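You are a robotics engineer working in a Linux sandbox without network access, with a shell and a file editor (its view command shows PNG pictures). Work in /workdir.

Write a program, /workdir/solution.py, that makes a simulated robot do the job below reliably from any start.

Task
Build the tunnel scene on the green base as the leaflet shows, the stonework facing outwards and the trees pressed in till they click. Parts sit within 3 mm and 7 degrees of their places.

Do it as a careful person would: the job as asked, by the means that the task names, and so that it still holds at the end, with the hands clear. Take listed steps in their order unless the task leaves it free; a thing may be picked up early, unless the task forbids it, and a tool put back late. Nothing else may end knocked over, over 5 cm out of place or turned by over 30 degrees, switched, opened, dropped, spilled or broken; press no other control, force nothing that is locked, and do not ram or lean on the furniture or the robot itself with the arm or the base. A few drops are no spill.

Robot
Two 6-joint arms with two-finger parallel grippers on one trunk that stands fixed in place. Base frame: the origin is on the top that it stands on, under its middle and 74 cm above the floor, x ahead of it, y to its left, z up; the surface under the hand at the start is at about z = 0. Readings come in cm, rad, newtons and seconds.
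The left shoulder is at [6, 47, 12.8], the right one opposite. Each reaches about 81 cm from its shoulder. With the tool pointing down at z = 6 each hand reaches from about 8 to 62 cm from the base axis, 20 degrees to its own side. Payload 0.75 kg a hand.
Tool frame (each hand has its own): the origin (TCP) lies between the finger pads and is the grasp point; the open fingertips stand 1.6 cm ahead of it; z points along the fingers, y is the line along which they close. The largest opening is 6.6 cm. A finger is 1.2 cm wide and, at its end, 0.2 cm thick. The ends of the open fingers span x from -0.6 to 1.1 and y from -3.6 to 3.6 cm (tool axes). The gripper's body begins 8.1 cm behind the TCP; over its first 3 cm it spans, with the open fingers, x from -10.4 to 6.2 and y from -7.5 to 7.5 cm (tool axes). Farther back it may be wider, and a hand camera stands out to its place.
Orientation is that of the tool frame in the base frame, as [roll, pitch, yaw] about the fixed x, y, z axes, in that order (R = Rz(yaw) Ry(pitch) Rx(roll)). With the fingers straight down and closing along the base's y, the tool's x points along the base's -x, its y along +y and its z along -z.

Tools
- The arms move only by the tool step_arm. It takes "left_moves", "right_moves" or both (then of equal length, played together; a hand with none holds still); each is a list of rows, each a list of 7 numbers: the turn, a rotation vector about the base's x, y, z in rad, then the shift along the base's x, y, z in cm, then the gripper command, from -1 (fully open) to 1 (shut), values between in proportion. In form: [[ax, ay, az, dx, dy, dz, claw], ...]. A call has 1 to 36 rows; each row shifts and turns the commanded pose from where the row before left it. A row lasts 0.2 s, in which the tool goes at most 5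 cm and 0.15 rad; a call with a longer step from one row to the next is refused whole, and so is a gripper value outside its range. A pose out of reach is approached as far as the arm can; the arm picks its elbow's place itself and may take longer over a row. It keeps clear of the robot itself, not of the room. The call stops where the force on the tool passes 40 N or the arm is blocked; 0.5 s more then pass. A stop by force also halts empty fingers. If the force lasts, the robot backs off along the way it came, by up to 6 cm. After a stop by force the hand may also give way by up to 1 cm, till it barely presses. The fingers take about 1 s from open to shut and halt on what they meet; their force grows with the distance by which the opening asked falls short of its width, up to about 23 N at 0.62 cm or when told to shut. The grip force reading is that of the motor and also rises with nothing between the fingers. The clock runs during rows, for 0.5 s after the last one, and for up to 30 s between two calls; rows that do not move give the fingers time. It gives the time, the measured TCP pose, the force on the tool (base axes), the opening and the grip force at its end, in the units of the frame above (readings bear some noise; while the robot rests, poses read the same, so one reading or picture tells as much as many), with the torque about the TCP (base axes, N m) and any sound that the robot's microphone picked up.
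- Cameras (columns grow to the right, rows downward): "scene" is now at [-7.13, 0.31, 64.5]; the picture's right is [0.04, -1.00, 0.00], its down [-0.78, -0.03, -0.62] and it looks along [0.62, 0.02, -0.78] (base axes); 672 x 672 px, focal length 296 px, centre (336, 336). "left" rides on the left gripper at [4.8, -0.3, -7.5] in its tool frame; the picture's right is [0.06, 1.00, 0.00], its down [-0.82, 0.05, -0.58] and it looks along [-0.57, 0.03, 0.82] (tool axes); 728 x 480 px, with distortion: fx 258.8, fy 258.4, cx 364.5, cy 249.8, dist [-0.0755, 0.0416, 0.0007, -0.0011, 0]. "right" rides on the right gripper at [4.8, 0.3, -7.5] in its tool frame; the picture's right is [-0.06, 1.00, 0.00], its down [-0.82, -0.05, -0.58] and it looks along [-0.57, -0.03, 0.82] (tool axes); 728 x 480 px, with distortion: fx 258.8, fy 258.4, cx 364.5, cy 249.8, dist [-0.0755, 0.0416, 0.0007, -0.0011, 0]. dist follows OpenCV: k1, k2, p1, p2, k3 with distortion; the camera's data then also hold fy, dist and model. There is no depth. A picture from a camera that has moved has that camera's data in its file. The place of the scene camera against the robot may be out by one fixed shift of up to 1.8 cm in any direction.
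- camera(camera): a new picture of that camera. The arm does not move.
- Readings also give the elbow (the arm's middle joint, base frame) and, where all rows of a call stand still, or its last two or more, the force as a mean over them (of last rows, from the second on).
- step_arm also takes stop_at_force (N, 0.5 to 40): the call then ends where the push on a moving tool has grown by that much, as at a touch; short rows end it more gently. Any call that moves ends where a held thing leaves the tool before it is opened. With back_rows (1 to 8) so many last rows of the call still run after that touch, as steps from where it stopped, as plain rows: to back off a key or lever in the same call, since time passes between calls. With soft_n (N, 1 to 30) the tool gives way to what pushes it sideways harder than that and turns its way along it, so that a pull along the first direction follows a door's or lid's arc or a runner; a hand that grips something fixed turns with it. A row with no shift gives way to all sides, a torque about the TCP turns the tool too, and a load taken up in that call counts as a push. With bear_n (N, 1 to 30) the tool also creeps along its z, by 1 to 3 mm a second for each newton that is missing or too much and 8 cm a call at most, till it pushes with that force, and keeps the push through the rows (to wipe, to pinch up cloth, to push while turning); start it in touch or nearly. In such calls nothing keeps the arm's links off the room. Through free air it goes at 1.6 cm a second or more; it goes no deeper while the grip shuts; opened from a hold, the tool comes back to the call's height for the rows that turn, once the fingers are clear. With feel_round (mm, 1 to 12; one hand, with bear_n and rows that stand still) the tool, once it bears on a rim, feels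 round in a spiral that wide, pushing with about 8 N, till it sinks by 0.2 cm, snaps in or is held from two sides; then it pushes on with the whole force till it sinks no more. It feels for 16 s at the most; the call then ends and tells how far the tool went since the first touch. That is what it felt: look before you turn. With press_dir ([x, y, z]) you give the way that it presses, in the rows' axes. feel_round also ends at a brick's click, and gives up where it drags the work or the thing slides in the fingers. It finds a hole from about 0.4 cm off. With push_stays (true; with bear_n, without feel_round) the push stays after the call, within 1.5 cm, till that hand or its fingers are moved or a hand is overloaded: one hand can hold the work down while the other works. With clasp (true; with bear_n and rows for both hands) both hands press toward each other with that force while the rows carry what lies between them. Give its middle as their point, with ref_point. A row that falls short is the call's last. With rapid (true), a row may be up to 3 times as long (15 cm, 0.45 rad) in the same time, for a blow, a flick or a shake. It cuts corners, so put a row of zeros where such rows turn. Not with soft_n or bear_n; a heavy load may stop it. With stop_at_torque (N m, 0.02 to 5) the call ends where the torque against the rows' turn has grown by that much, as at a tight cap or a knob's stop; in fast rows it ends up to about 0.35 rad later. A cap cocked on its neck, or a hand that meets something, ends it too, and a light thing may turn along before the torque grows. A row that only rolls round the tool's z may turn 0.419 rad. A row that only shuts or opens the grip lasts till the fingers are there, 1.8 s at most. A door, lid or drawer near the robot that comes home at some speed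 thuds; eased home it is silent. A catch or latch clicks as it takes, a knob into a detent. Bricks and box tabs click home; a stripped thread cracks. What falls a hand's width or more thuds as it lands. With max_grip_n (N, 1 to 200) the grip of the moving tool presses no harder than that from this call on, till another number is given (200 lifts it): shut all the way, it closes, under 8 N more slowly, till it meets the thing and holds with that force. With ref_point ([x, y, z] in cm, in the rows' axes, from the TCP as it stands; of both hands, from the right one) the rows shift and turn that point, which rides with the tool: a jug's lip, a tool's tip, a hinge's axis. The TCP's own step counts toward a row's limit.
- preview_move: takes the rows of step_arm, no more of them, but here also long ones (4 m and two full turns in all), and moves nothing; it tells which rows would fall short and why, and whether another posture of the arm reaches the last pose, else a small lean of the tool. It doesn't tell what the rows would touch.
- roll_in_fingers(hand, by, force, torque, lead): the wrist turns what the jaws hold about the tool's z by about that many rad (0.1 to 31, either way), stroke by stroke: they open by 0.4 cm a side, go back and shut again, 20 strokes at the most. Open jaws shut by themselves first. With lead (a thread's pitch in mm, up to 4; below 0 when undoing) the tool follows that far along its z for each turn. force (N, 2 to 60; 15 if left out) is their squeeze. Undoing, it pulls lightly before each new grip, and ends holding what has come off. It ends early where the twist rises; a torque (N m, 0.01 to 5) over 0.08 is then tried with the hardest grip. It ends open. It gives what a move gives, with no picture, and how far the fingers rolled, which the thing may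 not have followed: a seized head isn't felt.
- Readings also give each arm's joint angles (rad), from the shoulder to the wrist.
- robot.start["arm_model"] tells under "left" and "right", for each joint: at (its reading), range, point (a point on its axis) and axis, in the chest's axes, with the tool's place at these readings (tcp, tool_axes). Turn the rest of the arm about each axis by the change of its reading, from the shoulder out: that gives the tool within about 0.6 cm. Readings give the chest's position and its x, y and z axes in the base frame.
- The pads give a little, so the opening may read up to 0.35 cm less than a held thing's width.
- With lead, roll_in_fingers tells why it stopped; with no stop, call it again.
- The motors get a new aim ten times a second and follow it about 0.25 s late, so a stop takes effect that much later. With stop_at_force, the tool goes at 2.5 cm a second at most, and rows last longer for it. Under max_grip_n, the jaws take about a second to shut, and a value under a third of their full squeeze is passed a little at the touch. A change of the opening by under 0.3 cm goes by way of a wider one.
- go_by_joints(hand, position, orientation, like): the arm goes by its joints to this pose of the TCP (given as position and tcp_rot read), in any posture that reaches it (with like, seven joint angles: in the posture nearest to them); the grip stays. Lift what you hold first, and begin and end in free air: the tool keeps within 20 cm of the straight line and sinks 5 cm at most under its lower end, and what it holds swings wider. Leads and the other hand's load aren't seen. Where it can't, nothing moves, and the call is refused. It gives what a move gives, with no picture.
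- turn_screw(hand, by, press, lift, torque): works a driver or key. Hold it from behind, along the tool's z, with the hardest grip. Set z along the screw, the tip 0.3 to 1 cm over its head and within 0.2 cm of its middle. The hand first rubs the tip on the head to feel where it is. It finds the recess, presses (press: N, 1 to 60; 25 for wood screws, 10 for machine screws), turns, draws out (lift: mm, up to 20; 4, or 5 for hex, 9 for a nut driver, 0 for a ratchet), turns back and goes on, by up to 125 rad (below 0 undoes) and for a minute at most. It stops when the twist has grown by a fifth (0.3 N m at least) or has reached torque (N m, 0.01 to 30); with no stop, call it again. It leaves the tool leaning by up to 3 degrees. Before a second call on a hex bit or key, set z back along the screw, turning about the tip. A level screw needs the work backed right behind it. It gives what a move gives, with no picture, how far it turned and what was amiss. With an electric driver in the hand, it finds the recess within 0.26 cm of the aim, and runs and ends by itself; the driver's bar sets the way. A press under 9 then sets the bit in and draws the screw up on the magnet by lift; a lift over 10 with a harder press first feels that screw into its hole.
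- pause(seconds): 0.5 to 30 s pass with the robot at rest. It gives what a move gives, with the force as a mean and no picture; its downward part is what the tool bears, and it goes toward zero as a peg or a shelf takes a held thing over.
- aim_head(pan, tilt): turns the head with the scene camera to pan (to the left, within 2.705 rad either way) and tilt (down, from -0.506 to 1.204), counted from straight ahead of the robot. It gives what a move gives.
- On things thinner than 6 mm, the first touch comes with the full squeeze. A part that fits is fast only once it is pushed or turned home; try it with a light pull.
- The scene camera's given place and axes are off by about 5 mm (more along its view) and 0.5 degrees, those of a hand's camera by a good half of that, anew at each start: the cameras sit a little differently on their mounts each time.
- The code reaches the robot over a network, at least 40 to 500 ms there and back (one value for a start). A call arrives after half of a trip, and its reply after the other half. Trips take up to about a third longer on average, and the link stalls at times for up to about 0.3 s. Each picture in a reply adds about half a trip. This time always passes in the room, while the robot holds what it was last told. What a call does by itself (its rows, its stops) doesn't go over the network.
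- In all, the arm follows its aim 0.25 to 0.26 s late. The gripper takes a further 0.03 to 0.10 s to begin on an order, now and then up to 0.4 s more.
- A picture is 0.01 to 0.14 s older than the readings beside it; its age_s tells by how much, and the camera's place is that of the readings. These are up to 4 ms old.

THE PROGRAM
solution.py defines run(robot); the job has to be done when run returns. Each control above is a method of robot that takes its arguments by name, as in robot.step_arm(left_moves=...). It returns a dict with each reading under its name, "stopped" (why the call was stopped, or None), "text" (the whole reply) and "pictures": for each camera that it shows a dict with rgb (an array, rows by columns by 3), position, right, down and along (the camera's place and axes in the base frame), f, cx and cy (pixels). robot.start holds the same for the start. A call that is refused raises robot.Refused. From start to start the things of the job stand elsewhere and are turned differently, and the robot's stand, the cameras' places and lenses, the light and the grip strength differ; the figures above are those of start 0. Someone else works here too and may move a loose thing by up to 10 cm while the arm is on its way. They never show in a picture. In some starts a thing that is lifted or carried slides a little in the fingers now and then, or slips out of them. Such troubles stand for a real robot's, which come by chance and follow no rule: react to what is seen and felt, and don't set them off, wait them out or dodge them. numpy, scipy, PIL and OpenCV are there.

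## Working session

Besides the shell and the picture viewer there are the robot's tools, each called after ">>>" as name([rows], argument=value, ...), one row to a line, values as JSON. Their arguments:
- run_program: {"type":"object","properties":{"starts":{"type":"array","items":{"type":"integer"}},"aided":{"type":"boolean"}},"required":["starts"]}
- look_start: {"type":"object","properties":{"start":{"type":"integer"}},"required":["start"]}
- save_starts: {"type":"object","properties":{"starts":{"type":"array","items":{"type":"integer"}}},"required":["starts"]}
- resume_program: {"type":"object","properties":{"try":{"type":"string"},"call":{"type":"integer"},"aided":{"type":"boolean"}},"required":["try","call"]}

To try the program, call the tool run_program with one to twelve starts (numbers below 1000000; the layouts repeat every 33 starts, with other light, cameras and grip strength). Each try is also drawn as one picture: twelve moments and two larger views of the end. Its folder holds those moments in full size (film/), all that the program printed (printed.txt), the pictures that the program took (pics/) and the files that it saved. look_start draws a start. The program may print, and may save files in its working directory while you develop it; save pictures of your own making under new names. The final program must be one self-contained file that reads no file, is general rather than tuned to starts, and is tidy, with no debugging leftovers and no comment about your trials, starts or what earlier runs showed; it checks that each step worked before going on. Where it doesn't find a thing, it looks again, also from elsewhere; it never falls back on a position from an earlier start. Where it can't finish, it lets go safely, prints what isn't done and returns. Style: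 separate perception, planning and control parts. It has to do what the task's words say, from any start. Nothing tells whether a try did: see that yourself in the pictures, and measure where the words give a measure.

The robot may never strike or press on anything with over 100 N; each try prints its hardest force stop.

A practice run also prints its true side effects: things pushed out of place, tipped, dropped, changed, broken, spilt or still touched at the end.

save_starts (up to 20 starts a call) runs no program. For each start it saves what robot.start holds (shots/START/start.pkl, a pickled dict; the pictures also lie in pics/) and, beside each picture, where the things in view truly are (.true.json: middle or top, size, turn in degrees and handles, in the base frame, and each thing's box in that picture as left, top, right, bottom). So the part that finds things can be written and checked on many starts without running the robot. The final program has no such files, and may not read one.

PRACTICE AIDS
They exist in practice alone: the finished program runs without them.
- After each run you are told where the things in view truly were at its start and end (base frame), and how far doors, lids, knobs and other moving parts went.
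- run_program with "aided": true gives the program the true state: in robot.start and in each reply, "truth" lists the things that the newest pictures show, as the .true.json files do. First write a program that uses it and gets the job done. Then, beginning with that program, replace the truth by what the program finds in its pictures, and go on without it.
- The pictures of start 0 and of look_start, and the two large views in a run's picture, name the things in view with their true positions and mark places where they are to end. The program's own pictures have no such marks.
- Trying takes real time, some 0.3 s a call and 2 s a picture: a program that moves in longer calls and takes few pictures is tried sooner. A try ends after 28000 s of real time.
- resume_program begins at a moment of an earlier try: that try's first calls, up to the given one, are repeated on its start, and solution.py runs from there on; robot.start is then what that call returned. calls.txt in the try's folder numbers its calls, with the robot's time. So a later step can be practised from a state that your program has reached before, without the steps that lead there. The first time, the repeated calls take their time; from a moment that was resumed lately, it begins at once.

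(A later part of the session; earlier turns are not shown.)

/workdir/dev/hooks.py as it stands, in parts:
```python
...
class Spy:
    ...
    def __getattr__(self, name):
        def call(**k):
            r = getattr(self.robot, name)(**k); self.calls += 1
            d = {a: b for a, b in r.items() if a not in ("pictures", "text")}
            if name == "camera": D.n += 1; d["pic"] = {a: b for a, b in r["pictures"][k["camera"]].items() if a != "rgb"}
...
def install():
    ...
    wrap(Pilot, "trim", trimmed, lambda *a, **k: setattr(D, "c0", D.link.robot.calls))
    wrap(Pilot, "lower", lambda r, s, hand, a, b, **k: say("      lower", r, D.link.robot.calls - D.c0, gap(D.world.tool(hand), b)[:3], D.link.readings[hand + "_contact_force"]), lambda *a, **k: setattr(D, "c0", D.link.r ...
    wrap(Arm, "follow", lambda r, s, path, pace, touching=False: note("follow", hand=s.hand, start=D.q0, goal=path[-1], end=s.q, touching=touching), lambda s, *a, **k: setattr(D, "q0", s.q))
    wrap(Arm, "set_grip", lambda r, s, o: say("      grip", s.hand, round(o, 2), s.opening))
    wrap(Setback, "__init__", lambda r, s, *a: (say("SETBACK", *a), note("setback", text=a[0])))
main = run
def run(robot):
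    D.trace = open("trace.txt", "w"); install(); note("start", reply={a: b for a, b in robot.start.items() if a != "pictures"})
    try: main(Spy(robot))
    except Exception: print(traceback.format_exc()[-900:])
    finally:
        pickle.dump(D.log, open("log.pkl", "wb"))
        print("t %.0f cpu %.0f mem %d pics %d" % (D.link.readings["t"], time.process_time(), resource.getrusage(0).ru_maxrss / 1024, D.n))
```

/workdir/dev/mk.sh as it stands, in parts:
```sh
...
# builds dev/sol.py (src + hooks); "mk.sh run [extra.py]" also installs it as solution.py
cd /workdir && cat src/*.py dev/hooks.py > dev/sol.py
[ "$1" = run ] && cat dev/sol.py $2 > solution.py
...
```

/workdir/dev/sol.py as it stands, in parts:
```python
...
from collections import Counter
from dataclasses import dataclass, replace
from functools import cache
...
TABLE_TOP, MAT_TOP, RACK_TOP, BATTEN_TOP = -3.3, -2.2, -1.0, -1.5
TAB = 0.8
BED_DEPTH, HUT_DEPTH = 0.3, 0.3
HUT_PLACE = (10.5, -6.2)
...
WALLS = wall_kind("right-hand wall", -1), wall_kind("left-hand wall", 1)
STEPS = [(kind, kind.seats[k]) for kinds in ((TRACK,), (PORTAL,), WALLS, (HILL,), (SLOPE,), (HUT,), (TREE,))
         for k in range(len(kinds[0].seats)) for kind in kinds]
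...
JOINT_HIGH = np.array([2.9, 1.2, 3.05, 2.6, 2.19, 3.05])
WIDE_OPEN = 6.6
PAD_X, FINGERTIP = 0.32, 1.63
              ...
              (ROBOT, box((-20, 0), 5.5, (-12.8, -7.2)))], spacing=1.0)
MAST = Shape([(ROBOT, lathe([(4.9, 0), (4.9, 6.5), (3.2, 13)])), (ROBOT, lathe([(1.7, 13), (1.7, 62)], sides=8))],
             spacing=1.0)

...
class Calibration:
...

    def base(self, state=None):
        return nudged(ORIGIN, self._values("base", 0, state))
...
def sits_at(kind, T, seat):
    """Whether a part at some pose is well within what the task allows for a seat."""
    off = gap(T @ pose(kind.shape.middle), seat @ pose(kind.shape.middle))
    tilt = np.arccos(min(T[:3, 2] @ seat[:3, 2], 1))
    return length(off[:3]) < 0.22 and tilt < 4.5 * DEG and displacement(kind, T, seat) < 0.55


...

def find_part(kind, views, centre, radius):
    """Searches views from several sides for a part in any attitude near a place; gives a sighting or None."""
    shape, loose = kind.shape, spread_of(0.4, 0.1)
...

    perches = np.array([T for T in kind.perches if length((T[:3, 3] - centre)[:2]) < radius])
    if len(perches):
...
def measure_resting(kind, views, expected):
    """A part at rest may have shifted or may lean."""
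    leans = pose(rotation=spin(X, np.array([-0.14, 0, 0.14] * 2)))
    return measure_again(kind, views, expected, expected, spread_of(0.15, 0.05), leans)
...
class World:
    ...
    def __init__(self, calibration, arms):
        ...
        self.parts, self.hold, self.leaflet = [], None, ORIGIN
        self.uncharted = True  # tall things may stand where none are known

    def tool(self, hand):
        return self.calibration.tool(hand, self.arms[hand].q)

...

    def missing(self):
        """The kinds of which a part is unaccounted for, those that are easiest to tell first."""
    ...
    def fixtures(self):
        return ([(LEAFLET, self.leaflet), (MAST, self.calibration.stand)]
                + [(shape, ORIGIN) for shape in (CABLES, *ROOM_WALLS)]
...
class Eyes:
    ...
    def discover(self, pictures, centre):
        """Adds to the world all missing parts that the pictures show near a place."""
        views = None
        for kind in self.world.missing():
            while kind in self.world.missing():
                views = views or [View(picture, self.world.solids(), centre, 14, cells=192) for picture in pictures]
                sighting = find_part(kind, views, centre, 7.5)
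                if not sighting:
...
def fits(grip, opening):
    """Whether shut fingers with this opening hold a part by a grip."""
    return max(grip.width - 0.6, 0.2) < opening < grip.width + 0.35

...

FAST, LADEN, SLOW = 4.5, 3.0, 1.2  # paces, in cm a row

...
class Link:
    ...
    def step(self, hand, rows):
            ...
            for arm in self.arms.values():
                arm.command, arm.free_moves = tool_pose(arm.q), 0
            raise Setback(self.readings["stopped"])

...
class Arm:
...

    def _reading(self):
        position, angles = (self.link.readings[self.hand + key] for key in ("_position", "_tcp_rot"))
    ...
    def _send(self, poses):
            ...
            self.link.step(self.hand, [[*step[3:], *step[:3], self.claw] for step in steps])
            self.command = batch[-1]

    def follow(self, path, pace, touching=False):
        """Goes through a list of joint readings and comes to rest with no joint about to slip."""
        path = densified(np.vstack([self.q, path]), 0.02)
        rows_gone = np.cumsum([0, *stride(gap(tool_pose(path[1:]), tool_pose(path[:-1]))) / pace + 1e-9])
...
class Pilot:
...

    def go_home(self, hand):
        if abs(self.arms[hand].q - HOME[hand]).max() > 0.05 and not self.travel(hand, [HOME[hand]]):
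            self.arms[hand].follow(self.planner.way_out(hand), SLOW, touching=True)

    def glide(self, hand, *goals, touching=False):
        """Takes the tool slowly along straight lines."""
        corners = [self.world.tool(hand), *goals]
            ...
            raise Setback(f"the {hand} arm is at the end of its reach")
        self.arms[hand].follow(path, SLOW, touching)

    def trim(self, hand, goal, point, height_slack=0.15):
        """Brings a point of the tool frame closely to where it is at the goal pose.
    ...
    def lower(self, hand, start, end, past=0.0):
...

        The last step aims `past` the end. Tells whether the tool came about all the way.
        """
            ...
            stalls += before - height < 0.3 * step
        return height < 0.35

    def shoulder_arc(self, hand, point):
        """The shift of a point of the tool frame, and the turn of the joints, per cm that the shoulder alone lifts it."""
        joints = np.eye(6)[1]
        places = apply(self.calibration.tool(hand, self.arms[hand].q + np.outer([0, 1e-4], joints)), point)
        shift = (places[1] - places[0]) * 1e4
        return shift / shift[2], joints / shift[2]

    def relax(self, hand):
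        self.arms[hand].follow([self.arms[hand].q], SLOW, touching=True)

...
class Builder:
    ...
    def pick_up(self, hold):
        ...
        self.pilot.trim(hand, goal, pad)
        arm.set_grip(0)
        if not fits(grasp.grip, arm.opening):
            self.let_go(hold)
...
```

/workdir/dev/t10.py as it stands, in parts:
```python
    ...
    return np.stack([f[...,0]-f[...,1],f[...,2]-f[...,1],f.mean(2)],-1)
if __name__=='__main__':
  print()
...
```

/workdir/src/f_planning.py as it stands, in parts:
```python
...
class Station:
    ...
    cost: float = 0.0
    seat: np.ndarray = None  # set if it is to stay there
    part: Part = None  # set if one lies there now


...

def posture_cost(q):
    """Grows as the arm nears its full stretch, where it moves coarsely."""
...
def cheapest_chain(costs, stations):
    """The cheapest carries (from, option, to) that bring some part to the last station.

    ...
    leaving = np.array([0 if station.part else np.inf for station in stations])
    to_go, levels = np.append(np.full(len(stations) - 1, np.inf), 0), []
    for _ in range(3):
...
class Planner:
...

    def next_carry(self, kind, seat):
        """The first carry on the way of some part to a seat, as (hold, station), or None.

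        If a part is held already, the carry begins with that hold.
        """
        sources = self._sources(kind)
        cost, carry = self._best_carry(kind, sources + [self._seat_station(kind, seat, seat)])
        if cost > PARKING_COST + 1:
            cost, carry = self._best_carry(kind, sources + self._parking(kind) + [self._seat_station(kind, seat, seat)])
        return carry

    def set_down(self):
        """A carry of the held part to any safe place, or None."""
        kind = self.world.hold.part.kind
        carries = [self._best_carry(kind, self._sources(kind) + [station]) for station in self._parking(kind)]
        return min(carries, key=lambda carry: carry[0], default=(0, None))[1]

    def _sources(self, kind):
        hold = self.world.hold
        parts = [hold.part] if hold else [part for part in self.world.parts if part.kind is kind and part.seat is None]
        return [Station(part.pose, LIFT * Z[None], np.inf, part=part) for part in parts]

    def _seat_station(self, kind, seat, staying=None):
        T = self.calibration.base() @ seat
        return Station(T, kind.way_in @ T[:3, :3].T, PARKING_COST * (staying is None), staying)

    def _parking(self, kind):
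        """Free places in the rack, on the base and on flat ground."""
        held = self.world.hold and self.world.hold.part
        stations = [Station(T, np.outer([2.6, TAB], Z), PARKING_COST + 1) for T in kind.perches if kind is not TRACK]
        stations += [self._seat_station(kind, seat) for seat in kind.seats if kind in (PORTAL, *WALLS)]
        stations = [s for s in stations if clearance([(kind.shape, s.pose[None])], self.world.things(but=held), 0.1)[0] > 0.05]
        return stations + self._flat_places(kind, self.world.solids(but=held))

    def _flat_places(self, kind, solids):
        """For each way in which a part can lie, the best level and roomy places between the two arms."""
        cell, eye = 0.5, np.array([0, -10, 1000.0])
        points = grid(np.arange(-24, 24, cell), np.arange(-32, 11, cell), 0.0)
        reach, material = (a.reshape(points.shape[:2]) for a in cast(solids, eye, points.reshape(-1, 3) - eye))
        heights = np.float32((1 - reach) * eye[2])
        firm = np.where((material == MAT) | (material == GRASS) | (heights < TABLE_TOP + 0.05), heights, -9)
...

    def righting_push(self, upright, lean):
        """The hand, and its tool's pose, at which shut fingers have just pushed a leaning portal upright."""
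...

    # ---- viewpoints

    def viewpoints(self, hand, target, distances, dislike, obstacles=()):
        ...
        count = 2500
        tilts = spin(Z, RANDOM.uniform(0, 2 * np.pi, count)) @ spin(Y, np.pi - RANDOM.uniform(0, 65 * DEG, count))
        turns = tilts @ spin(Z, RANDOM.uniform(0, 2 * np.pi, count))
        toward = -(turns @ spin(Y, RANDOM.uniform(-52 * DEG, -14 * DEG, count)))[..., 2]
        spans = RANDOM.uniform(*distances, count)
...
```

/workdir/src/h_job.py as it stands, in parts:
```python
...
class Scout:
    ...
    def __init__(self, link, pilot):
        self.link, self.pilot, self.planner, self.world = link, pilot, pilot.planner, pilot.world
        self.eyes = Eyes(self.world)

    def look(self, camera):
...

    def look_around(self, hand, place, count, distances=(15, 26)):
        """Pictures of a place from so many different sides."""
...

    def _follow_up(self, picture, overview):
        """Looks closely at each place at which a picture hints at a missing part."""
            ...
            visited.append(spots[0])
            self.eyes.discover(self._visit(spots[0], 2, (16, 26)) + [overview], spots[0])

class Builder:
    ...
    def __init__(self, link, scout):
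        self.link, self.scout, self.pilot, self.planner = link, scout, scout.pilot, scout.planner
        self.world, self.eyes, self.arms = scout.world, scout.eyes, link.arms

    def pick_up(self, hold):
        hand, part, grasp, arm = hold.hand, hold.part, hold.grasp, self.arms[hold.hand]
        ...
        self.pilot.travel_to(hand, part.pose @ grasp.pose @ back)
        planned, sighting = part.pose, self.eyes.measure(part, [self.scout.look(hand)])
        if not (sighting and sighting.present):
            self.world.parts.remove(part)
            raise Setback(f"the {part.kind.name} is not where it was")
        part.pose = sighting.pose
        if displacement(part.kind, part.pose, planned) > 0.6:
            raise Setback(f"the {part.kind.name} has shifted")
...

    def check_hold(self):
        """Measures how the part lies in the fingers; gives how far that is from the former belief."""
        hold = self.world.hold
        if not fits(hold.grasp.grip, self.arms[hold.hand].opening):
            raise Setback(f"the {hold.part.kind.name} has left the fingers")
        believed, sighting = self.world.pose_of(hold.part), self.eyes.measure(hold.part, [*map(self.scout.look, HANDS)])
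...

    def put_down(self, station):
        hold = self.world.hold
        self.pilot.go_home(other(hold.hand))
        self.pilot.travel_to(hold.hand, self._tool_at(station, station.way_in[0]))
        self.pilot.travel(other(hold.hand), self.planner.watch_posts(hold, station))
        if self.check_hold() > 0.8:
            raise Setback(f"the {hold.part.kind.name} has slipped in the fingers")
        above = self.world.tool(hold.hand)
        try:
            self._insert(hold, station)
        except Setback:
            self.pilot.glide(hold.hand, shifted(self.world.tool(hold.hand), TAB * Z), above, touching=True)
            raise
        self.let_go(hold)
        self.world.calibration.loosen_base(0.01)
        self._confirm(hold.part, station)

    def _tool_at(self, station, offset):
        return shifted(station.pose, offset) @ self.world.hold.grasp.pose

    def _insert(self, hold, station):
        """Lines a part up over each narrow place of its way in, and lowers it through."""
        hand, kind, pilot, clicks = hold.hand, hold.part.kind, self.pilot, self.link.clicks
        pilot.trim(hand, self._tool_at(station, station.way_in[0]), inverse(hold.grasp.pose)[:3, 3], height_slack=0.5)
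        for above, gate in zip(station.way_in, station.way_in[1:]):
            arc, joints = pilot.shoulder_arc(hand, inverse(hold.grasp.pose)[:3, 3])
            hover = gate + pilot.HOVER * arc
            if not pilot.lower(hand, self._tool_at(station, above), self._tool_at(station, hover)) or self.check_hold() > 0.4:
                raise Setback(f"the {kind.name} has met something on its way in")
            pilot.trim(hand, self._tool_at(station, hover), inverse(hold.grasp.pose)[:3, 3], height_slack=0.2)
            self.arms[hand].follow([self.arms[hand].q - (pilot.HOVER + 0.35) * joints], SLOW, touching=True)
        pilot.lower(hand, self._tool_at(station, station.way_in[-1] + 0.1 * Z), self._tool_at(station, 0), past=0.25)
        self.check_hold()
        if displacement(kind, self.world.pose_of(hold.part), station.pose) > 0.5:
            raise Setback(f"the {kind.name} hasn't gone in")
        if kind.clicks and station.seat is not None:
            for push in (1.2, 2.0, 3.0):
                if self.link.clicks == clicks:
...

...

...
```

View /workdir/v/a.png

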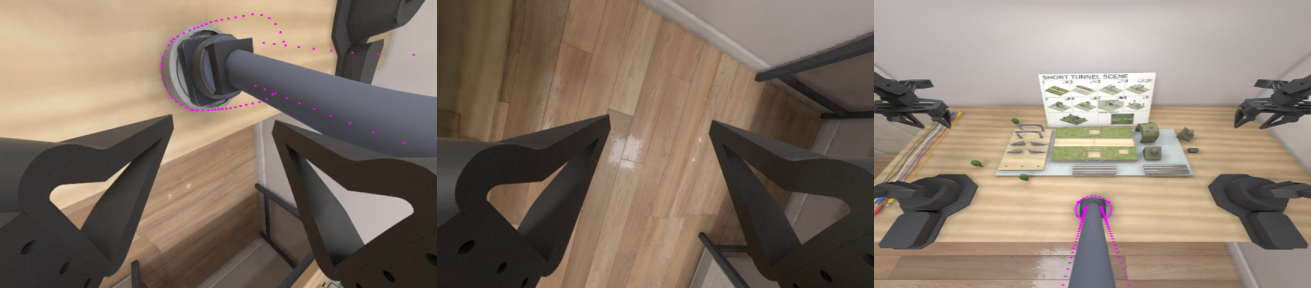

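```bash
cd /workdir/dev
cat > /tmp/e.py <<'E'
from ed import sub
sub('c','''MAST = Shape([(ROBOT, lathe([(4.9, 0), (4.9, 6.5), (3.2, 13)])), (ROBOT, lathe([(1.7, 13), (1.7, 62)], sides=8))],
             spacing=1.0)''','''MAST = Shape([(ROBOT, lathe([(5.2, 0), (5.2, 2), (4.0, 8.5)])),
              (ROBOT, np.vstack([lathe([(2, 4), (2, 10)], sides=8), lathe([(2, 66)], (-16.5, 0), sides=8)]))],
             spacing=1.0)''')
sub('d','''    def base(self, state=None):''','''    def trunk(self):
        return shifted(self.stand, np.mean([self._values(hand, 2, None)[:3] for hand in HANDS], 0))

    def base(self, state=None):''')
sub('e','(MAST, self.calibration.stand)','(MAST, self.calibration.trunk())')
sub('e','''    """Whether a part at some pose is well within what the task allows for a seat."""
    off = gap(T @ pose(kind.shape.middle), seat @ pose(kind.shape.middle))
    tilt = np.arccos(min(T[:3, 2] @ seat[:3, 2], 1))
    return length(off[:3]) < 0.22 and tilt < 4.5 * DEG and displacement(kind, T, seat) < 0.55
''','''    """Whether a part at some pose is within what the task allows for a seat; it can't truly be lower than that."""
    off = np.maximum(apply(T, kind.shape.middle) - apply(seat, kind.shape.middle), (-np.inf, -np.inf, 0))
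    return length(off) < 0.25 and T[2, 2] > np.cos(4.5 * DEG) and displacement(kind, T, seat) < 0.55


def leans_at(kind, T, seat):
    """Whether a portal or wall stands in a seat, but has tipped against the side of its slot."""
    tipped = [seat @ pose(-0.6 * Z, spin(X, lean)) @ pose(0.6 * Z) for lean in (-LEAN, LEAN)]
    return (kind in PLATES and abs(T[:3, 2] @ seat[:3, 1]) > 0.45 * LEAN
            and min(displacement(kind, T, leaning) for leaning in tipped) < 0.65)
''')
sub('e','''    leans = pose(rotation=spin(X, np.array([-0.14, 0, 0.14] * 2)))''','''    leans = pose(-0.6 * Z, spin(X, np.array([-LEAN, 0, LEAN] * 2))) @ pose(0.6 * Z)''')
sub('b','''TAB = 0.8
''','''TAB, CHAMFER = 0.8, 0.25  # the depth of a slot, and of the funnel at its mouth
LEAN = 8 * DEG  # how far a portal or wall can tip in its slot
''')
sub('b','''STEPS = [''','''PLATES = (PORTAL, *WALLS)
STEPS = [''')
sub('e','''def find_part(kind, views, centre, radius):
    """Searches views from several sides for a part in any attitude near a place; gives a sighting or None."""''',
'''def find_part(kind, views, centre, radius, likely):
    """Searches views from several sides for a part near a place; gives a sighting or None.

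    Some likely poses are tried first, then all attitudes.
    """''')
sub('e','''for T in kind.perches if length((T[:3, 3]''','''for T in likely if length((T[:3, 3]''')
sub('e','''        self.uncharted = True  # tall things may stand where none are known
''','''        self.uncharted = True  # tall things may stand where none are known
        self.leads = []  # the places at which parts have gone missing
        self.clicked = []  # the seats at which a click has been heard
''')
sub('e','''    def missing(self):''','''    def lose(self, part):
        self.leads.append(self.pose_of(part)[:3, 3] * (1, 1, 0))
        self.parts.remove(part)
        if self.hold and self.hold.part is part:
            self.hold = None

    def loose_parts(self, kind=None):
        return [part for part in self.parts if part.seat is None and kind in (None, part.kind)]

    def missing(self):''')
sub('e','''        views = None
        for kind in self.world.missing():
            while kind in self.world.missing():''','''        views = None
        for kind in self.world.missing():
            likely = [*kind.perches, *(self.calibration.base() @ seat for seat in kind.seats)]
            while kind in self.world.missing() and len(pictures) > 1:''')
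sub('e','find_part(kind, views, centre, 7.5)','find_part(kind, views, centre, 7.5, likely)')

# ---- planning
sub('f','''    seat: np.ndarray = None  # set if it is to stay there
    part: Part = None  # set if one lies there now
''','''    seat: np.ndarray = None  # set if it is a seat on the base
    part: Part = None  # set if one lies there now
    goal: bool = False
''')
sub('f','''that bring some part to the last station.''','''that bring some part to a goal.''')
sub('f','''np.append(np.full(len(stations) - 1, np.inf), 0), []''','''np.array([0 if station.goal else np.inf for station in stations]), []''')
s=open('/workdir/src/f_planning.py').read()
a=s.index('    def next_carry('); b=s.index('    def _flat_places(')
s=s[:a]+'''    def next_carry(self, kind, seat):
        """The next carry that serves to fill a seat, as (hold, station), or None.

        If a part is held already, the carry begins with that hold. Parts that are in the way are put aside first.
        """
        world, goal = self.world, replace(self._seat_station(kind, seat), cost=0, goal=True)
        if world.hold:
            usable = world.hold.part.kind is kind and not self._parts_near(kind, goal.pose, 0.15)
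            return usable and self._carry_to(goal, [world.hold.part]) or self.carry_aside(world.hold.part)
        on_seat = self._parts_near(kind, goal.pose, 0.15)
        parts = [part for part in on_seat or world.loose_parts(kind) if part.kind is kind]
        carry = len(on_seat) < 2 and parts and self._carry_to(goal, parts)
        places = [goal.pose] + [part.pose for part in parts]
        for part in on_seat + [part for T in places for part in self._parts_near(kind, T, 4) if parts and part not in parts]:
            carry = carry or self.carry_aside(part)
        return carry or None

    def carry_aside(self, part):
        """A carry of a part to any safe place, or None."""
        goals = [replace(station, goal=True) for station in self._parking(part.kind) if station.seat is None]
        return self._best_carry(part.kind, [self._source(part)] + goals)[1]

    def _carry_to(self, goal, parts):
        kind, stations = parts[0].kind, [*map(self._source, parts), goal]
        cost, carry = self._best_carry(kind, stations)
        return carry if cost < PARKING_COST + 1 else self._best_carry(kind, stations + self._parking(kind))[1]

    def _parts_near(self, kind, T, distance):
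        """The loose parts that lie within some distance of a part at a given pose."""
        return [part for part in self.world.loose_parts() if part not in map(self.world.load, HANDS)
                and clearance([(kind.shape, T[None])], [(part.kind.shape, part.pose)], distance)[0] < distance]

    @staticmethod
    def _source(part):
        return Station(part.pose, LIFT * Z[None], np.inf, part=part)

    def _seat_station(self, kind, seat):
        T = self.calibration.base() @ seat
        return Station(T, kind.way_in @ T[:3, :3].T, PARKING_COST, seat)

    def _parking(self, kind):
        """Free places in the rack, on the base and on flat ground."""
        world, held = self.world, self.world.hold and self.world.hold.part
        stations = [Station(T, np.outer([2.6, TAB], Z), PARKING_COST + 1) for T in kind.perches if kind is not TRACK]
        stations += [self._seat_station(kind, seat) for seat in kind.seats if kind in PLATES]
        stations = [s for s in stations if clearance([(kind.shape, s.pose[None])], world.things(but=held), 0.1)[0] > 0.05]
        kept_free = [(due.shape, self.calibration.base() @ seat) for due, seat in world.open_steps()]
        return stations + self._flat_places(kind, world.solids(but=held) + kept_free)

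'''+s[b:]
a=s.index('    def righting_push('); b=s.index('    # ---- viewpoints')
s=s[:a]+'''    def righting_push(self, part, upright):
        """A hand, and the poses through which its shut fingers come down beside a leaning plate and push it upright."""
        outward = upright[:3, 1] * np.sign(part.pose[:3, 2] @ upright[:3, 1])
        spot = apply(upright, max((grip.point for grip in part.kind.grips), key=lambda point: point[2]))
        turns = tool_attitudes(1500)
        turns = turns[turns[..., 2] @ outward < -0.36]
        tip_radii = abs(outward @ turns) @ (0.5, 0.18, 0)
        ends = pose(spot + np.outer(tip_radii + 0.36, outward), turns) @ pose((-PAD_X, 0, -FINGERTIP))
        ways = np.array([shifted(ends, 2 * outward + 3 * Z), shifted(ends, 2 * outward), ends])
        q = np.array([self.calibration.readings(hand, ways) for hand in HANDS])
        costs, solids = posture_cost(q).max(1) + 6 * turns[:, 2, 2], self.world.solids(but=part)
        for h, k in zip(*np.unravel_index(np.argsort(costs, axis=None)[:np.isfinite(costs).sum()], costs.shape)):
            arm = self.world.arm(HANDS[h], q[h, :, k], 0)
            if clearance(arm[:2], solids, 0.5).min() > 0.4 and clearance(arm[2:4], solids, 1.5).min() > 1.4:
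                return HANDS[h], ways[:, k]
        return None

'''+s[b:]
open('/workdir/src/f_planning.py','w').write(s)
sub('f','''        tilts = spin(Z, RANDOM.uniform(0, 2 * np.pi, count)) @ spin(Y, np.pi - RANDOM.uniform(0, 65 * DEG, count))
        turns = tilts @ spin(Z, RANDOM.uniform(0, 2 * np.pi, count))
''','''        turns = tool_attitudes(count)
''')
sub('f','''def posture_cost(q):''','''def tool_attitudes(count):
    """Random attitudes in which the tool points more or less down."""
    headings, rolls = spin(Z, RANDOM.uniform(0, 2 * np.pi, (2, count)))
    return headings @ spin(Y, np.pi - RANDOM.uniform(0, 65 * DEG, count)) @ rolls


def posture_cost(q):''')

# ---- control
sub('g','FAST, LADEN, SLOW = 4.5, 3.0, 1.2 ','FAST, LADEN, SLOW, CREEP = 4.5, 3.0, 1.2, 0.15 ')
sub('g','''                arm.command, arm.free_moves = tool_pose(arm.q), 0
''','''                arm.forget_command()
''')
sub('g','''    def _reading(self):''','''    def forget_command(self):
        """After a call that was cut short, the commanded pose is about where the tool is."""
        self.command, self.free_moves = tool_pose(self.q), 0

    def _reading(self):''')
sub('g','''            self.command = batch[-1]
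''','''            self.command = batch[-1]
            if stride(gap(self.command, tool_pose(self.q + self.sag(self.q)))) > 4:
                self.forget_command()
                raise Setback(f"the {self.hand} arm hasn't got to where it was sent")
''')
sub('g','''    def glide(self, hand, *goals, touching=False):''','''    def glide(self, hand, *goals, touching=False, pace=SLOW):''')
sub('g','''follow(path, SLOW, touching)

    def trim''','''follow(path, pace, touching)

    def trim''')
sub('g','''Tells whether the tool came about all the way.''','''Gives the height over the end that is left.''')
sub('g','''        return height < 0.35
''','''        return height

    def wiggle(self, hand, goal, point):
        """Presses lightly toward a goal below while a point of the tool frame circles and twists over it."""
        phases, steps = np.linspace(0, 4 * np.pi, 25), np.zeros((25, 6))
        sizes = np.minimum(1, np.minimum(phases, phases[::-1]) / 1.5)
        steps[:, [0, 1, 5]] = np.column_stack([np.cos(phases), np.sin(phases), 0.04 * np.sin(phases)]) * 0.3 * sizes[:, None]
        steps[:, 2] = gap(self.world.tool(hand), goal)[2] - 0.5
        path = self.calibration.readings(hand, nudged(goal @ pose(point), steps) @ pose(-point))
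        self.arms[hand].follow(path, 0.35, touching=True)
''')

s=open('/workdir/src/h_job.py').read()
a=s.index('    def look_around('); b=s.index('    def _follow_up(')
s=s[:a]+'''    def look_around(self, hand, place, count, distances=(16, 26), side=np.zeros(3)):
        """Pictures of a place from so many different directions, by choice on a given side of it."""
        pictures = []

        def dislike(toward):
            seen = sum(np.maximum(toward @ unit(picture.eye - place), 0) ** 4 for picture in pictures)
            return 8 * (toward[..., 2] - 0.72) ** 2 + 4 * seen - 5 * toward @ side

        for _ in range(count):
            if self.pilot.travel(hand, (q for q, _ in self.planner.viewpoints(hand, place, distances, dislike))):
                pictures.append(self.look(hand))
        return pictures

    def visit(self, place, count, distances=(16, 26), side=np.zeros(3)):
        """Pictures of a place by the nearer hand, or by the other if that one finds no way."""
        for hand in sorted(HANDS, key=lambda hand: length(place - self.world.calibration.footing(hand)[:3, 3])):
            self.pilot.go_home(other(hand))
            if pictures := self.look_around(hand, place, count, distances, side):
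                return pictures
        return []

    def calibrate(self):
        self.world.leaflet = spot_leaflet(self.look("scene"))
        for hand, side in zip(HANDS, SIDES):
            self.look_around(hand, -4 * side * X, 2, (22, 28))
            self.look_around(hand, -4 * side * X, 3, (16, 24))
            self.pilot.go_home(hand)
        self.calibrated = True

    def take_stock(self, needed):
        """Checks that the loose parts are still there, and looks for missing ones.

        The whole table is searched if the needed kind is missing, or anything that hasn't been sought before.
        """
        world = self.world
        for hand in HANDS:
            self.pilot.go_home(hand)
        overview = self.look("scene")
        for part in world.loose_parts():
            if self.eyes.has_vanished(part, overview):
                world.lose(part)
        world.uncharted = True
        try:
            self._follow_up(overview, overview)
            for place in np.array(world.leads + self.SWEEP, float):
                if needed in world.missing() or set(world.missing()) - self.sought:
                    for picture in self.visit(place, 1, (26, 34)):
                        self._follow_up(picture, overview)
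            world.leads, self.sought = [], set(world.missing())
        finally:
            world.uncharted = False

    def inspect(self):
        """Measures the seated parts from both ends of the tunnel, and those that seem amiss from closer by."""
        world, base = self.world, self.world.calibration.base()
        pictures = [picture for hand, side in zip(HANDS, SIDES) for picture in
                    self.look_around(hand, apply(base, (-4 * side, 0, 2)), 1, (18, 24), base[:3, :3] @ (-0.7 * side, -0.7, 0))]
        sightings = {part: self.eyes.measure(part, pictures) for part in world.parts if part.seat is not None}
        for part, sighting in sightings.items():
            if sighting and not (sighting.present and sits_at(part.kind, sighting.pose, world.pose_of(part))):
                part.pose, part.seat = world.pose_of(part), None
                self.examine(part)

    def examine(self, part):
        """Measures a loose part on the base anew, from the side that faces away from the hill."""
        place = apply(part.pose, part.kind.shape.middle)
        side = unit((place - self.world.calibration.base()[:3, 3]) * (3, 1, 0))
        sighting = self.eyes.measure(part, self.visit(place, 2, (14, 24), side))
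        if sighting and sighting.present:
            part.pose = sighting.pose
        elif sighting:
            self.world.lose(part)

'''+s[b:]
a=s.index('    def put_down('); b=s.index('def find_stand(')
s=s[:a]+'''    def put_down(self, station):
        """Takes the held part to a station, lets go of it there and measures where it has come to rest."""
        hold, self.station, self.planned_base = self.world.hold, station, self.world.calibration.base()
        self.pilot.go_home(other(hold.hand))
        self.pilot.travel_to(hold.hand, self._tool_at(station.way_in[0]))
        self.pilot.travel(other(hold.hand), self.planner.watch_posts(hold, station))
        if self.check_hold() > 0.8:
            raise Setback(f"the {hold.part.kind.name} has slipped in the fingers")
        if displacement(hold.part.kind, self._target(), station.pose) > 1:
            raise Setback("the base has been moved")
        above = self.world.tool(hold.hand)
        try:
            self._insert(hold)
        except Setback:
            self.pilot.glide(hold.hand, shifted(self.world.tool(hold.hand), TAB * Z), above, touching=True)
            raise
        self.let_go(hold)
        self.world.calibration.loosen_base(0.03)
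        self._measure_at_rest(hold.part, HANDS)

    def abandon(self):
        """Lowers the held part by touch, at a free place if there is a way to one, and lets go."""
        hold, carry = self.world.hold, self.planner.carry_aside(self.world.hold.part)
        self.pilot.go_home(other(hold.hand))
        if carry:
            over = shifted(carry[1].pose, 3 * Z) @ hold.grasp.pose
            self.pilot.travel(hold.hand, [self.world.calibration.readings(hold.hand, over)])
        tool, corners = self.world.tool(hold.hand), apply(self.world.pose_of(hold.part), hold.part.kind.shape.corners)
        self.pilot.lower(hold.hand, tool, shifted(tool, (TABLE_TOP - corners[:, 2].min()) * Z))
        self.let_go(hold)
        self.world.lose(hold.part)

    def straighten(self, part, upright):
        """Pushes a leaning plate upright with the tips of the shut fingers."""
        push = self.planner.righting_push(part, upright)
        if not push:
            raise Setback(f"there is no room to push the {part.kind.name} upright")
        hand, (above, beside, end) = push
        self.pilot.go_home(other(hand))
        self.arms[hand].set_grip(0)
        self.pilot.travel_to(hand, above)
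        self.scout.look(hand)
        self.pilot.trim(hand, beside, (PAD_X, 0, FINGERTIP), height_slack=0.3)
        self.pilot.glide(hand, end, touching=True, pace=CREEP)
        part.pose = upright
        self.pilot.glide(hand, beside, above)
        self.pilot.go_home(hand)
        self.scout.examine(part)

    def _target(self):
        """The pose of the present station; one on the base goes along when that is pushed."""
        shift = ORIGIN if self.station.seat is None else self.world.calibration.base() @ inverse(self.planned_base)
        return shift @ self.station.pose

    def _tool_at(self, offset):
        return shifted(self._target(), offset) @ self.world.hold.grasp.pose

    def _foot(self):
        """The held part's origin in the tool frame."""
        return inverse(self.world.hold.grasp.pose)[:3, 3]

    def _insert(self, hold):
        """Lines a part up over each narrow place of its way in, lowers it through and presses it home."""
        hand, kind, pilot, way_in, clicks = hold.hand, hold.part.kind, self.pilot, self.station.way_in, self.link.clicks
        pilot.trim(hand, self._tool_at(way_in[0]), self._foot(), height_slack=0.5)
        for above, gate in zip(way_in, way_in[1:]):
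            arc, joints = pilot.shoulder_arc(hand, self._foot())
            hover = gate - CHAMFER * Z + (pilot.HOVER + CHAMFER) * arc
            if pilot.lower(hand, self._tool_at(above), self._tool_at(hover)) > 0.35 or self.check_hold() > 0.4:
                raise Setback(f"the {kind.name} has met something on its way in")
            pilot.trim(hand, self._tool_at(hover), self._foot(), height_slack=0.2)
            self.arms[hand].follow([self.arms[hand].q - (pilot.HOVER + 0.55) * joints], SLOW / 2, touching=True)
        if kind.clicks and self.station.seat is not None:
            self._press_till_click(hold, clicks)
        else:
            self._press_home(hold)

    def _sink(self, hand):
        """Lowers the held part into its station, wiggling it where it sticks in the funnel."""
        for wiggles in range(3):
            if wiggles:
                self.pilot.wiggle(hand, self._tool_at(0), self._foot())
                self.world.calibration.loosen_base(0.1)
            if self.pilot.lower(hand, self._tool_at(Z), self._tool_at(0), past=0.25) < 0.13 or not self.station.way_in[-1][2]:
                return

    def _press_home(self, hold):
        kind = hold.part.kind
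        slack = 0.4 if self.station.seat is None else kind.depth / 2 + 0.03
        for _ in range(2):
            self._sink(hold.hand)
            self.check_hold()
            now, target = self.world.pose_of(hold.part), self._target()
            rise = (apply(now, kind.shape.corners) - apply(target, kind.shape.corners))[:, 2].max()
            if rise < slack and displacement(kind, now, target) < 0.55:
                return
            if displacement(kind, now, target) > 0.9:
                break
        raise Setback(f"the {kind.name} hasn't gone in")

    def _press_till_click(self, hold, clicks):
        hand = hold.hand
        if self.link.clicks == clicks:
            self._sink(hand)
        for push in (1.2, 2.0, 2.8):
            if self.link.clicks == clicks and self.check_hold() < 0.4:
                if displacement(hold.part.kind, self.world.pose_of(hold.part), self._target()) < 0.5:
                    self.pilot.glide(hand, self._tool_at(-push * Z), touching=True)
                    self.pilot.relax(hand)
        if self.link.clicks == clicks:
            raise Setback(f"the {hold.part.kind.name} hasn't clicked")
        self.world.clicked.append(self.station.seat)

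    def _measure_at_rest(self, part, cameras):
        sighting = self.eyes.measure(part, [*map(self.scout.look, cameras)])
        if not (sighting and sighting.present):
            self.world.lose(part)
            raise Setback(f"the {part.kind.name} is not where it should be")
        part.pose = sighting.pose


'''+s[b:]
a=s.index('class Job:')
s=s[:a]+'''class Job:
    """Works through the leaflet's steps. After each action or setback it decides afresh from what it knows."""

    ACTIONS_PER_STEP = 24
    SETBACKS_PER_HOLD = 5

    def __init__(self, link, stand):
        self.world = World(Calibration(stand), link.arms)
        self.planner = Planner(self.world)
        self.pilot = Pilot(self.world, self.planner)
        self.scout = Scout(link, self.pilot)
        self.builder = Builder(link, self.scout)
        self.inspected, self.setbacks = True, Counter()

    def run(self):
        world, actions = self.world, Counter()
        while (world.open_steps() or not self.inspected) and max(actions.values(), default=0) < self.ACTIONS_PER_STEP:
            actions[len(world.open_steps())] += 1
            self._attempt(self._advance)
        for _ in range(3):
            self._attempt(self._withdraw)
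        for kind, seat in world.open_steps():
            print(f"Not done: the {kind.name} at ({seat[0, 3]:.1f}, {seat[1, 3]:.1f}) cm from the middle of the base")

    def _attempt(self, action):
        try:
            action()
        except Setback as setback:
            print("Setback:", setback)
            self.setbacks[self.world.hold] += 1
            self.world.calibration.loosen_base(0.1)

    def _advance(self):
        world = self.world
        self.builder.note_loss()
        kind, seat = (world.open_steps() or [(None, None)])[0]
        if not self.scout.calibrated:
            self.scout.calibrate()
        elif world.hold and self.setbacks[world.hold] >= self.SETBACKS_PER_HOLD:
            self.builder.abandon()
        elif world.hold:
            self._carry(kind, seat)
        elif not self.inspected and (kind is None or seat is kind.seats[0]):
            self.scout.inspect()
            self._note_seated()
            self.inspected = True
        else:
            self._fill(kind, seat)

    def _fill(self, kind, seat):
        upright = self.world.calibration.base() @ seat
        leaning = [part for part in self.world.loose_parts(kind) if leans_at(kind, part.pose, upright)]
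        if leaning:
            self.builder.straighten(leaning[0], upright)
            self._note_seated()
        else:
            self.scout.take_stock(kind)
            if not self._note_seated():
                self._carry(kind, seat)

    def _carry(self, kind, seat):
        carry = self.planner.next_carry(kind, seat)
        if not carry:
            raise Setback(f"no way is found to bring a {kind.name} to its seat")
        hold, station = carry
        if not self.world.hold:
            self.builder.pick_up(hold)
        self.builder.put_down(station)
        if station.seat is seat and not self._note_seated():
            self.scout.examine(hold.part)
            self._note_seated()

    def _note_seated(self):
        """Ticks off the next steps for which a part has been seen in the seat; tells whether there were any."""
        world, ticked = self.world, False
        for kind, seat in world.open_steps():
            parts = [part for part in world.loose_parts(kind) if sits_at(kind, part.pose, world.calibration.base() @ seat)]
            if not parts or kind.clicks and not any(seat is clicked for clicked in world.clicked):
                break
            parts[0].seat, self.inspected, ticked = seat, False, True
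        return ticked

    def _withdraw(self):
        self.builder.note_loss()
        if self.world.hold:
            self.builder.abandon()
        for hand in HANDS:
            self.pilot.go_home(hand)


def run(robot):
    link = Link(robot)
    stand = find_stand(link)
    if stand is None:
        print("Not done: the base is nowhere to be seen, so nothing is built.")
    else:
        Job(link, stand).run()
'''
open('/workdir/src/h_job.py','w').write(s)
sub('h','''        self.eyes = Eyes(self.world)
''','''        self.eyes, self.calibrated, self.sought = Eyes(self.world), False, set()
''')
sub('h','self._visit(spots[0], 2, (16, 26))','self.visit(spots[0], 2)')
sub('h','''scout.world, scout.eyes, link.arms
''','''scout.world, scout.eyes, link.arms
        self.station = self.planned_base = None
''')
sub('h','''        planned, sighting = part.pose, self.eyes.measure(part, [self.scout.look(hand)])
        if not (sighting and sighting.present):
            self.world.parts.remove(part)
            raise Setback(f"the {part.kind.name} is not where it was")
        part.pose = sighting.pose
''','''        planned = part.pose
        self._measure_at_rest(part, [hand])
''')
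sub('h','''            self.world.parts.remove(part)
            raise Setback(f"the fingers''','''            self.world.lose(part)
            raise Setback(f"the fingers''')
sub('h','''    def check_hold(self):''','''    def note_loss(self):
        """Counts the held part as missing if the fingers have shut past it."""
        hold = self.world.hold
        if hold and self.arms[hold.hand].opening < 0.2:
            self.world.lose(hold.part)

    def check_hold(self):''')
sub('h','''        if not fits(hold.grasp.grip, self.arms[hold.hand].opening):
            raise Setback(f"the {hold.part.kind.name} has left''','''        if self.arms[hold.hand].opening < 0.2:
            raise Setback(f"the {hold.part.kind.name} has left''')
sub('h','''        arm.follow([HOME[hand]], FAST)
''','''        with suppress(Setback):
            arm.follow([HOME[hand]], FAST)
''')
sub('a','from dataclasses','from contextlib import suppress\nfrom dataclasses')
sub('g','''            self.arms[hand].follow(self.planner.way_out(hand), SLOW, touching=True)
''','''            self.arms[hand].follow(self.planner.way_out(hand), SLOW, touching=True)
        if self.arms[hand].claw > -1:
            self.arms[hand].set_grip(WIDE_OPEN)
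''')
sub('g','''    def go_home(self, hand):
''','''    def go_home(self, hand):
        """Takes an empty hand out of the way and opens it."""
''')
E
PYTHONPATH=. python /tmp/e.py; grep -rn "left the\|no longer\|slipped" ../runs/00[3-9]*/printed.txt ../runs/011*/trace.txt | cut -c1-260 | head -5
```

```text
(no output)
```

```bash
cd /workdir/dev && cat > /tmp/e.py <<'E'
from ed import sub
sub('h','''        if hold and self.arms[hold.hand].opening < 0.2:
            self.world.lose(hold.part)
''','''        if hold and not fits(hold.grasp.grip, self.arms[hold.hand].opening):
            self.arms[hold.hand].set_grip(0)
            if self.arms[hold.hand].opening < SHUT:
                self.world.lose(hold.part)
''')
sub('h','''        if self.arms[hold.hand].opening < 0.2:
            raise''','''        if self.arms[hold.hand].opening < SHUT:
            raise''')
sub('c','WIDE_OPEN = 6.6','WIDE_OPEN, SHUT = 6.6, 0.2')
sub('f','max(grip.width - 0.6, 0.2)','max(grip.width - 0.6, SHUT)')
sub('h','''        arm.set_grip(0)
        if not fits''','''        with suppress(Setback):
            arm.set_grip(0)
        if not fits''')
sub('f','''        if world.hold:
            usable = world.hold.part.kind is kind and not self._parts_near(kind, goal.pose, 0.15)
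            return usable and self._carry_to(goal, [world.hold.part]) or self.carry_aside(world.hold.part)
        on_seat = self._parts_near(kind, goal.pose, 0.15)
''','''        on_seat = self._parts_near(kind, goal.pose, 0.05)
        if world.hold:
            usable = world.hold.part.kind is kind and not on_seat
            return usable and self._carry_to(goal, [world.hold.part]) or self.carry_aside(world.hold.part)
''')
s=open('hooks.py').read()
s=s.replace('''d = {a: b for a, b in r.items() if a not in ("pictures", "text")}''','''d = {a: b for a, b in r.items() if a not in ("pictures", "text") and (a != "truth" or name == "camera")}; D.text = r["text"]''')
s=s.replace('''say("SETBACK", *a),''','''say("SETBACK", *a, D.text[:300].replace("\\n", " ") * ("hasn't got to" in a[0])),''')
s=s.replace('''main = run
''','''    wrap(Pilot, "wiggle", lambda r, s, hand, goal, point: say("      wiggle", gap(D.world.tool(hand) @ pose(point), goal @ pose(point))[:3]))
    wrap(World, "lose", None, lambda s, part: say("LOSE", part.kind.name))
    wrap(Scout, "inspect", None, lambda s: say("inspect"))
    wrap(Scout, "examine", None, lambda s, part: say("EXAMINE", part.kind.name))
    wrap(Builder, "abandon", None, lambda s: say("ABANDON"))
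    wrap(Builder, "straighten", None, lambda s, part, T: (say("STRAIGHTEN", part.kind.name, T[:3, 3], part.pose[:3, 2], "call", D.link.robot.calls), note("straighten", world=snapshot())))
import builtins
def print(*a, **k):
    if a[0] != "Setback:": builtins.print(*a, **k)
def verdict(robot):
    things = {}
    for cam in ("scene", "left", "right"):
        for t in robot.camera(camera=cam).get("truth", []): things[t["name"], tuple(t["centre"])] = t
    if not things: return
    b = [t for t in things.values() if "base" in t["name"]][0]; W = inverse(flat_pose(*b["centre"][:2], b["centre"][2] + 1.1, b["yaw"] * DEG)); bad = []
    for kind, seat in STEPS:
        cz = dict(zip(KINDS, (0.5, 3.0, 1.5, 1.5, 4.0, 2.75, 1.35, 2.7)))[kind]; per = 360 / kind.symmetry
        c = [(length(apply(W, t["centre"]) - apply(seat, cz * Z)), t["tilt"], abs((t["yaw"] - b["yaw"] - np.arctan2(seat[1, 0], seat[0, 0]) / DEG + per / 2) % per - per / 2) * (kind is not TREE)) for t in things.values() if kind.name in t["name"]]
        d, tilt, yaw = min(c, default=(99, 0, 0))
        if d > 0.3 or tilt > 5 or yaw > 5: bad.append("%s %.2f t%d y%d" % (kind.name, d, tilt, yaw))
    print("VERDICT", bad or "OK"); say("VERDICT", bad or "OK")
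main = run
''')
s=s.replace('''    try: main(Spy(robot))''','''    try: spy = Spy(robot); main(spy); verdict(spy)''').replace('format_exc()[-900:]','format_exc()[-450:]')
s=s.replace('''say("      lower", r,''','''say("      lower",''')
s=s.replace('''print("t %.0f cpu''','''print(len([e for e in D.log if e["tag"] == "setback"]), "setbacks t %.0f cpu''')
open('hooks.py','w').write(s)
E
PYTHONPATH=. python /tmp/e.py; ./mk.sh; cat > t27.py <<'E'
from truth import *
from types import SimpleNamespace as NS
def tilt(T): return np.arccos(-T[2,2].clip(-1,1))/DEG
def make(s):
    T=shot(s); W=frame(T); w=World(Calibration(W),{h:NS(q=HOME[h],opening=6.6) for h in HANDS}); w.uncharted=False
    w.parts=[Part(k,P) for k,P,t in parts(T,W)]; return w
def step(w,pl,kind,seat,verbose=False,watch=True):
    line=[]; hops=[]; worst=0
    for hop in range(5):
        for h in HANDS: w.arms[h].q=HOME[h]; w.arms[h].opening=6.6
        c=pl.next_carry(kind,seat)
        if not c: line.append('NONE'); break
        hold,st=c; h=hold.hand; A=w.arms[h]; G=hold.part.pose@hold.grasp.pose; A.opening=gape(hold.grasp.grip)
        qs=w.calibration.readings(h,np.array([G,st.pose@hold.grasp.pose])); worst=max(worst,posture_cost(qs).max())
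        hops.append('%s%d(%d,%d|%.2f)'%(h[0],hold.part.kind.grips.index(hold.grasp.grip),tilt(G),tilt(st.pose@hold.grasp.pose),qs[:,2].min()))
        if pl.route(h,w.calibration.readings(h,G@pose(-hold.grasp.lead*Z))) is None: line.append('NOROUTE1')
        w.hold=hold; A.q=w.calibration.readings(h,shifted(G,LIFT*Z)); A.opening=hold.grasp.grip.width
        q=w.calibration.readings(h,shifted(st.pose@hold.grasp.pose,st.way_in[0]))
        if pl.route(h,q) is None: line.append('NOROUTE2')
        A.q=q
        if watch:
            v=pl.watch_posts(hold,st)
            if not v: line.append('NOWATCH')
            elif all(pl.route(other(h),x) is None for x in v[:8]): line.append('NOROUTE3')
        w.hold=None; hold.part.pose=st.pose
        if st.seat is seat: hold.part.seat=seat; break
    else: line.append('LOOP')
    if line or verbose or len(hops)>1 or worst>2.5: return '%s%d '%(kind.name[:5],[x is seat for x in kind.seats].index(True))+'+'.join(hops)+' '+' '.join(line)
def play(s,verbose=False):
    w=make(s); pl=Planner(w); t0=time.time(); out=[step(w,pl,kind,seat,verbose) for kind,seat in STEPS]
    print(s,inverse(w.calibration.stand)[:2,3].round(),len(w.parts),'%.0fs'%(time.time()-t0),'; '.join(filter(None,out)),flush=True)
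if __name__=='__main__':
    for s in eval(sys.argv[1]): play(s,len(sys.argv)>2)
E
(python t27.py "range(0,33,2)" > /tmp/a.txt 2>&1 &  python t27.py "range(1,33,2)" > /tmp/b.txt 2>&1; wait); sort -n /tmp/a.txt /tmp/b.txt | cut -c1-260
```

```text
0 [39. -0.] 15 16s right0 l4(45,44|1.31)+l0(0,0|1.91)+l0(0,0|1.91)+l0(0,0|1.91)+l0(0,0|1.91) NOWATCH LOOP; left-1 l4(44,45|1.34)+l0(14,14|0.97) ; slope0  NONE
1 [29. -0.] 15 12s tree2 l0(7,7|1.83)+l0(46,52|2.15) NOWATCH
2 [29.  4.] 15 7s slope0 r0(0,0|1.63)+l0(7,7|1.17) 
3 [34. 10.] 15 5s 
4 [34. -0.] 15 6s 
5 [29.  4.] 15 8s 
6 [34.  4.] 15 7s slope0 r0(0,0|1.71)+l0(7,7|0.94) 
7 [34.  4.] 15 9s track1 r0(0,0|1.72)+r0(0,0|1.15) ; slope0 r0(0,0|1.58)+l0(7,7|0.94) 
8 [34. -0.] 15 7s 
9 [34.  4.] 15 6s slope0 r0(0,0|1.71)+l0(7,7|0.94) 
10 [34.  4.] 15 14s hut0 r0(40,45|2.03)+r0(15,14|1.50) ; tree2 l0(14,14|1.18)+l0(29,59|1.36) 
11 [39.  4.] 15 7s slope0 r0(0,0|1.43)+l0(14,14|0.86) 
12 [34. 10.] 15 6s hill0 r0(7,7|1.21)+l0(0,0|1.36) 
13 [29.  4.] 15 9s track1 r0(0,0|1.93)+r0(0,0|1.31) ; slope0 r0(0,0|1.63)+l0(7,7|1.17) 
14 [39. -0.] 15 10s right0 l4(45,44|1.31)+l0(0,0|1.91)+l0(0,0|1.91)+l0(0,0|1.91)+l0(0,0|1.91) NOWATCH LOOP; left-1 l4(44,45|1.34)+l0(14,14|0.97) ; slope0  NONE
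15 [34. -0.] 15 9s hill0 r8(37,52|1.41)+r0(37,52|2.21)+r0(14,14|1.08) 
16 [39. 10.] 15 7s hill0 r0(7,7|1.19)+l0(0,0|1.18) ; slope0 r0(0,0|1.43)+l0(7,7|0.97) 
17 [39. -0.] 15 13s right0 l4(45,44|1.29)+l0(0,0|1.91)+l0(0,0|1.91)+l0(0,0|1.91)+l0(0,0|1.91) LOOP; left-1 l4(44,45|1.31)+l0(14,14|0.97) ; slope0  NONE
18 [29. -0.] 15 6s 
19 [39. -0.] 15 16s right0 l4(45,44|1.31)+l0(0,0|1.91)+l0(0,0|1.91)+l0(0,0|1.91)+l0(0,0|1.91) LOOP; left-1 l4(44,45|1.31)+l0(14,14|0.94) ; slope0  NONE; hut0 r0(33,52|1.91)+r1(7,7|1.21) ; tree0 l0(0,0|2.01)+r0(37,37|0.91) 
20 [40. 10.] 15 7s hill0 r0(7,7|1.14)+l0(0,0|1.16) 
21 [29. -0.] 15 7s 
22 [29.  4.] 15 9s track1 r0(0,0|1.62)+r0(0,0|1.89)+r1(0,0|1.23) 
23 [34. -0.] 15 5s 
24 [39. 10.] 15 8s hill0 r0(7,7|1.19)+l0(0,0|1.18) ; slope0 r0(0,0|1.43)+l0(7,7|0.97) 
25 [34. -0.] 15 10s tree0 l0(0,0|1.40)+r0(37,52|1.68) ; tree2  NONE
26 [39.  4.] 15 6s slope0 r0(0,0|1.43)+l7(14,14|0.92) 
27 [39. -0.] 15 15s right0 l4(45,44|1.31)+l0(0,0|1.91)+l0(0,0|1.91)+l0(0,0|1.91)+l0(0,0|1.91) NOWATCH LOOP; left-1 l4(44,45|1.34)+l0(14,14|0.97) ; slope0  NONE
28 [34.  4.] 15 6s 
29 [29. -0.] 15 6s 
30 [29. -0.] 15 6s 
31 [39.  4.] 15 7s hill0 r0(0,0|1.37)+l0(14,14|1.12) ; slope0 r0(0,0|1.44)+l0(14,14|0.86) 
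32 [34. -0.] 15 7s 
```

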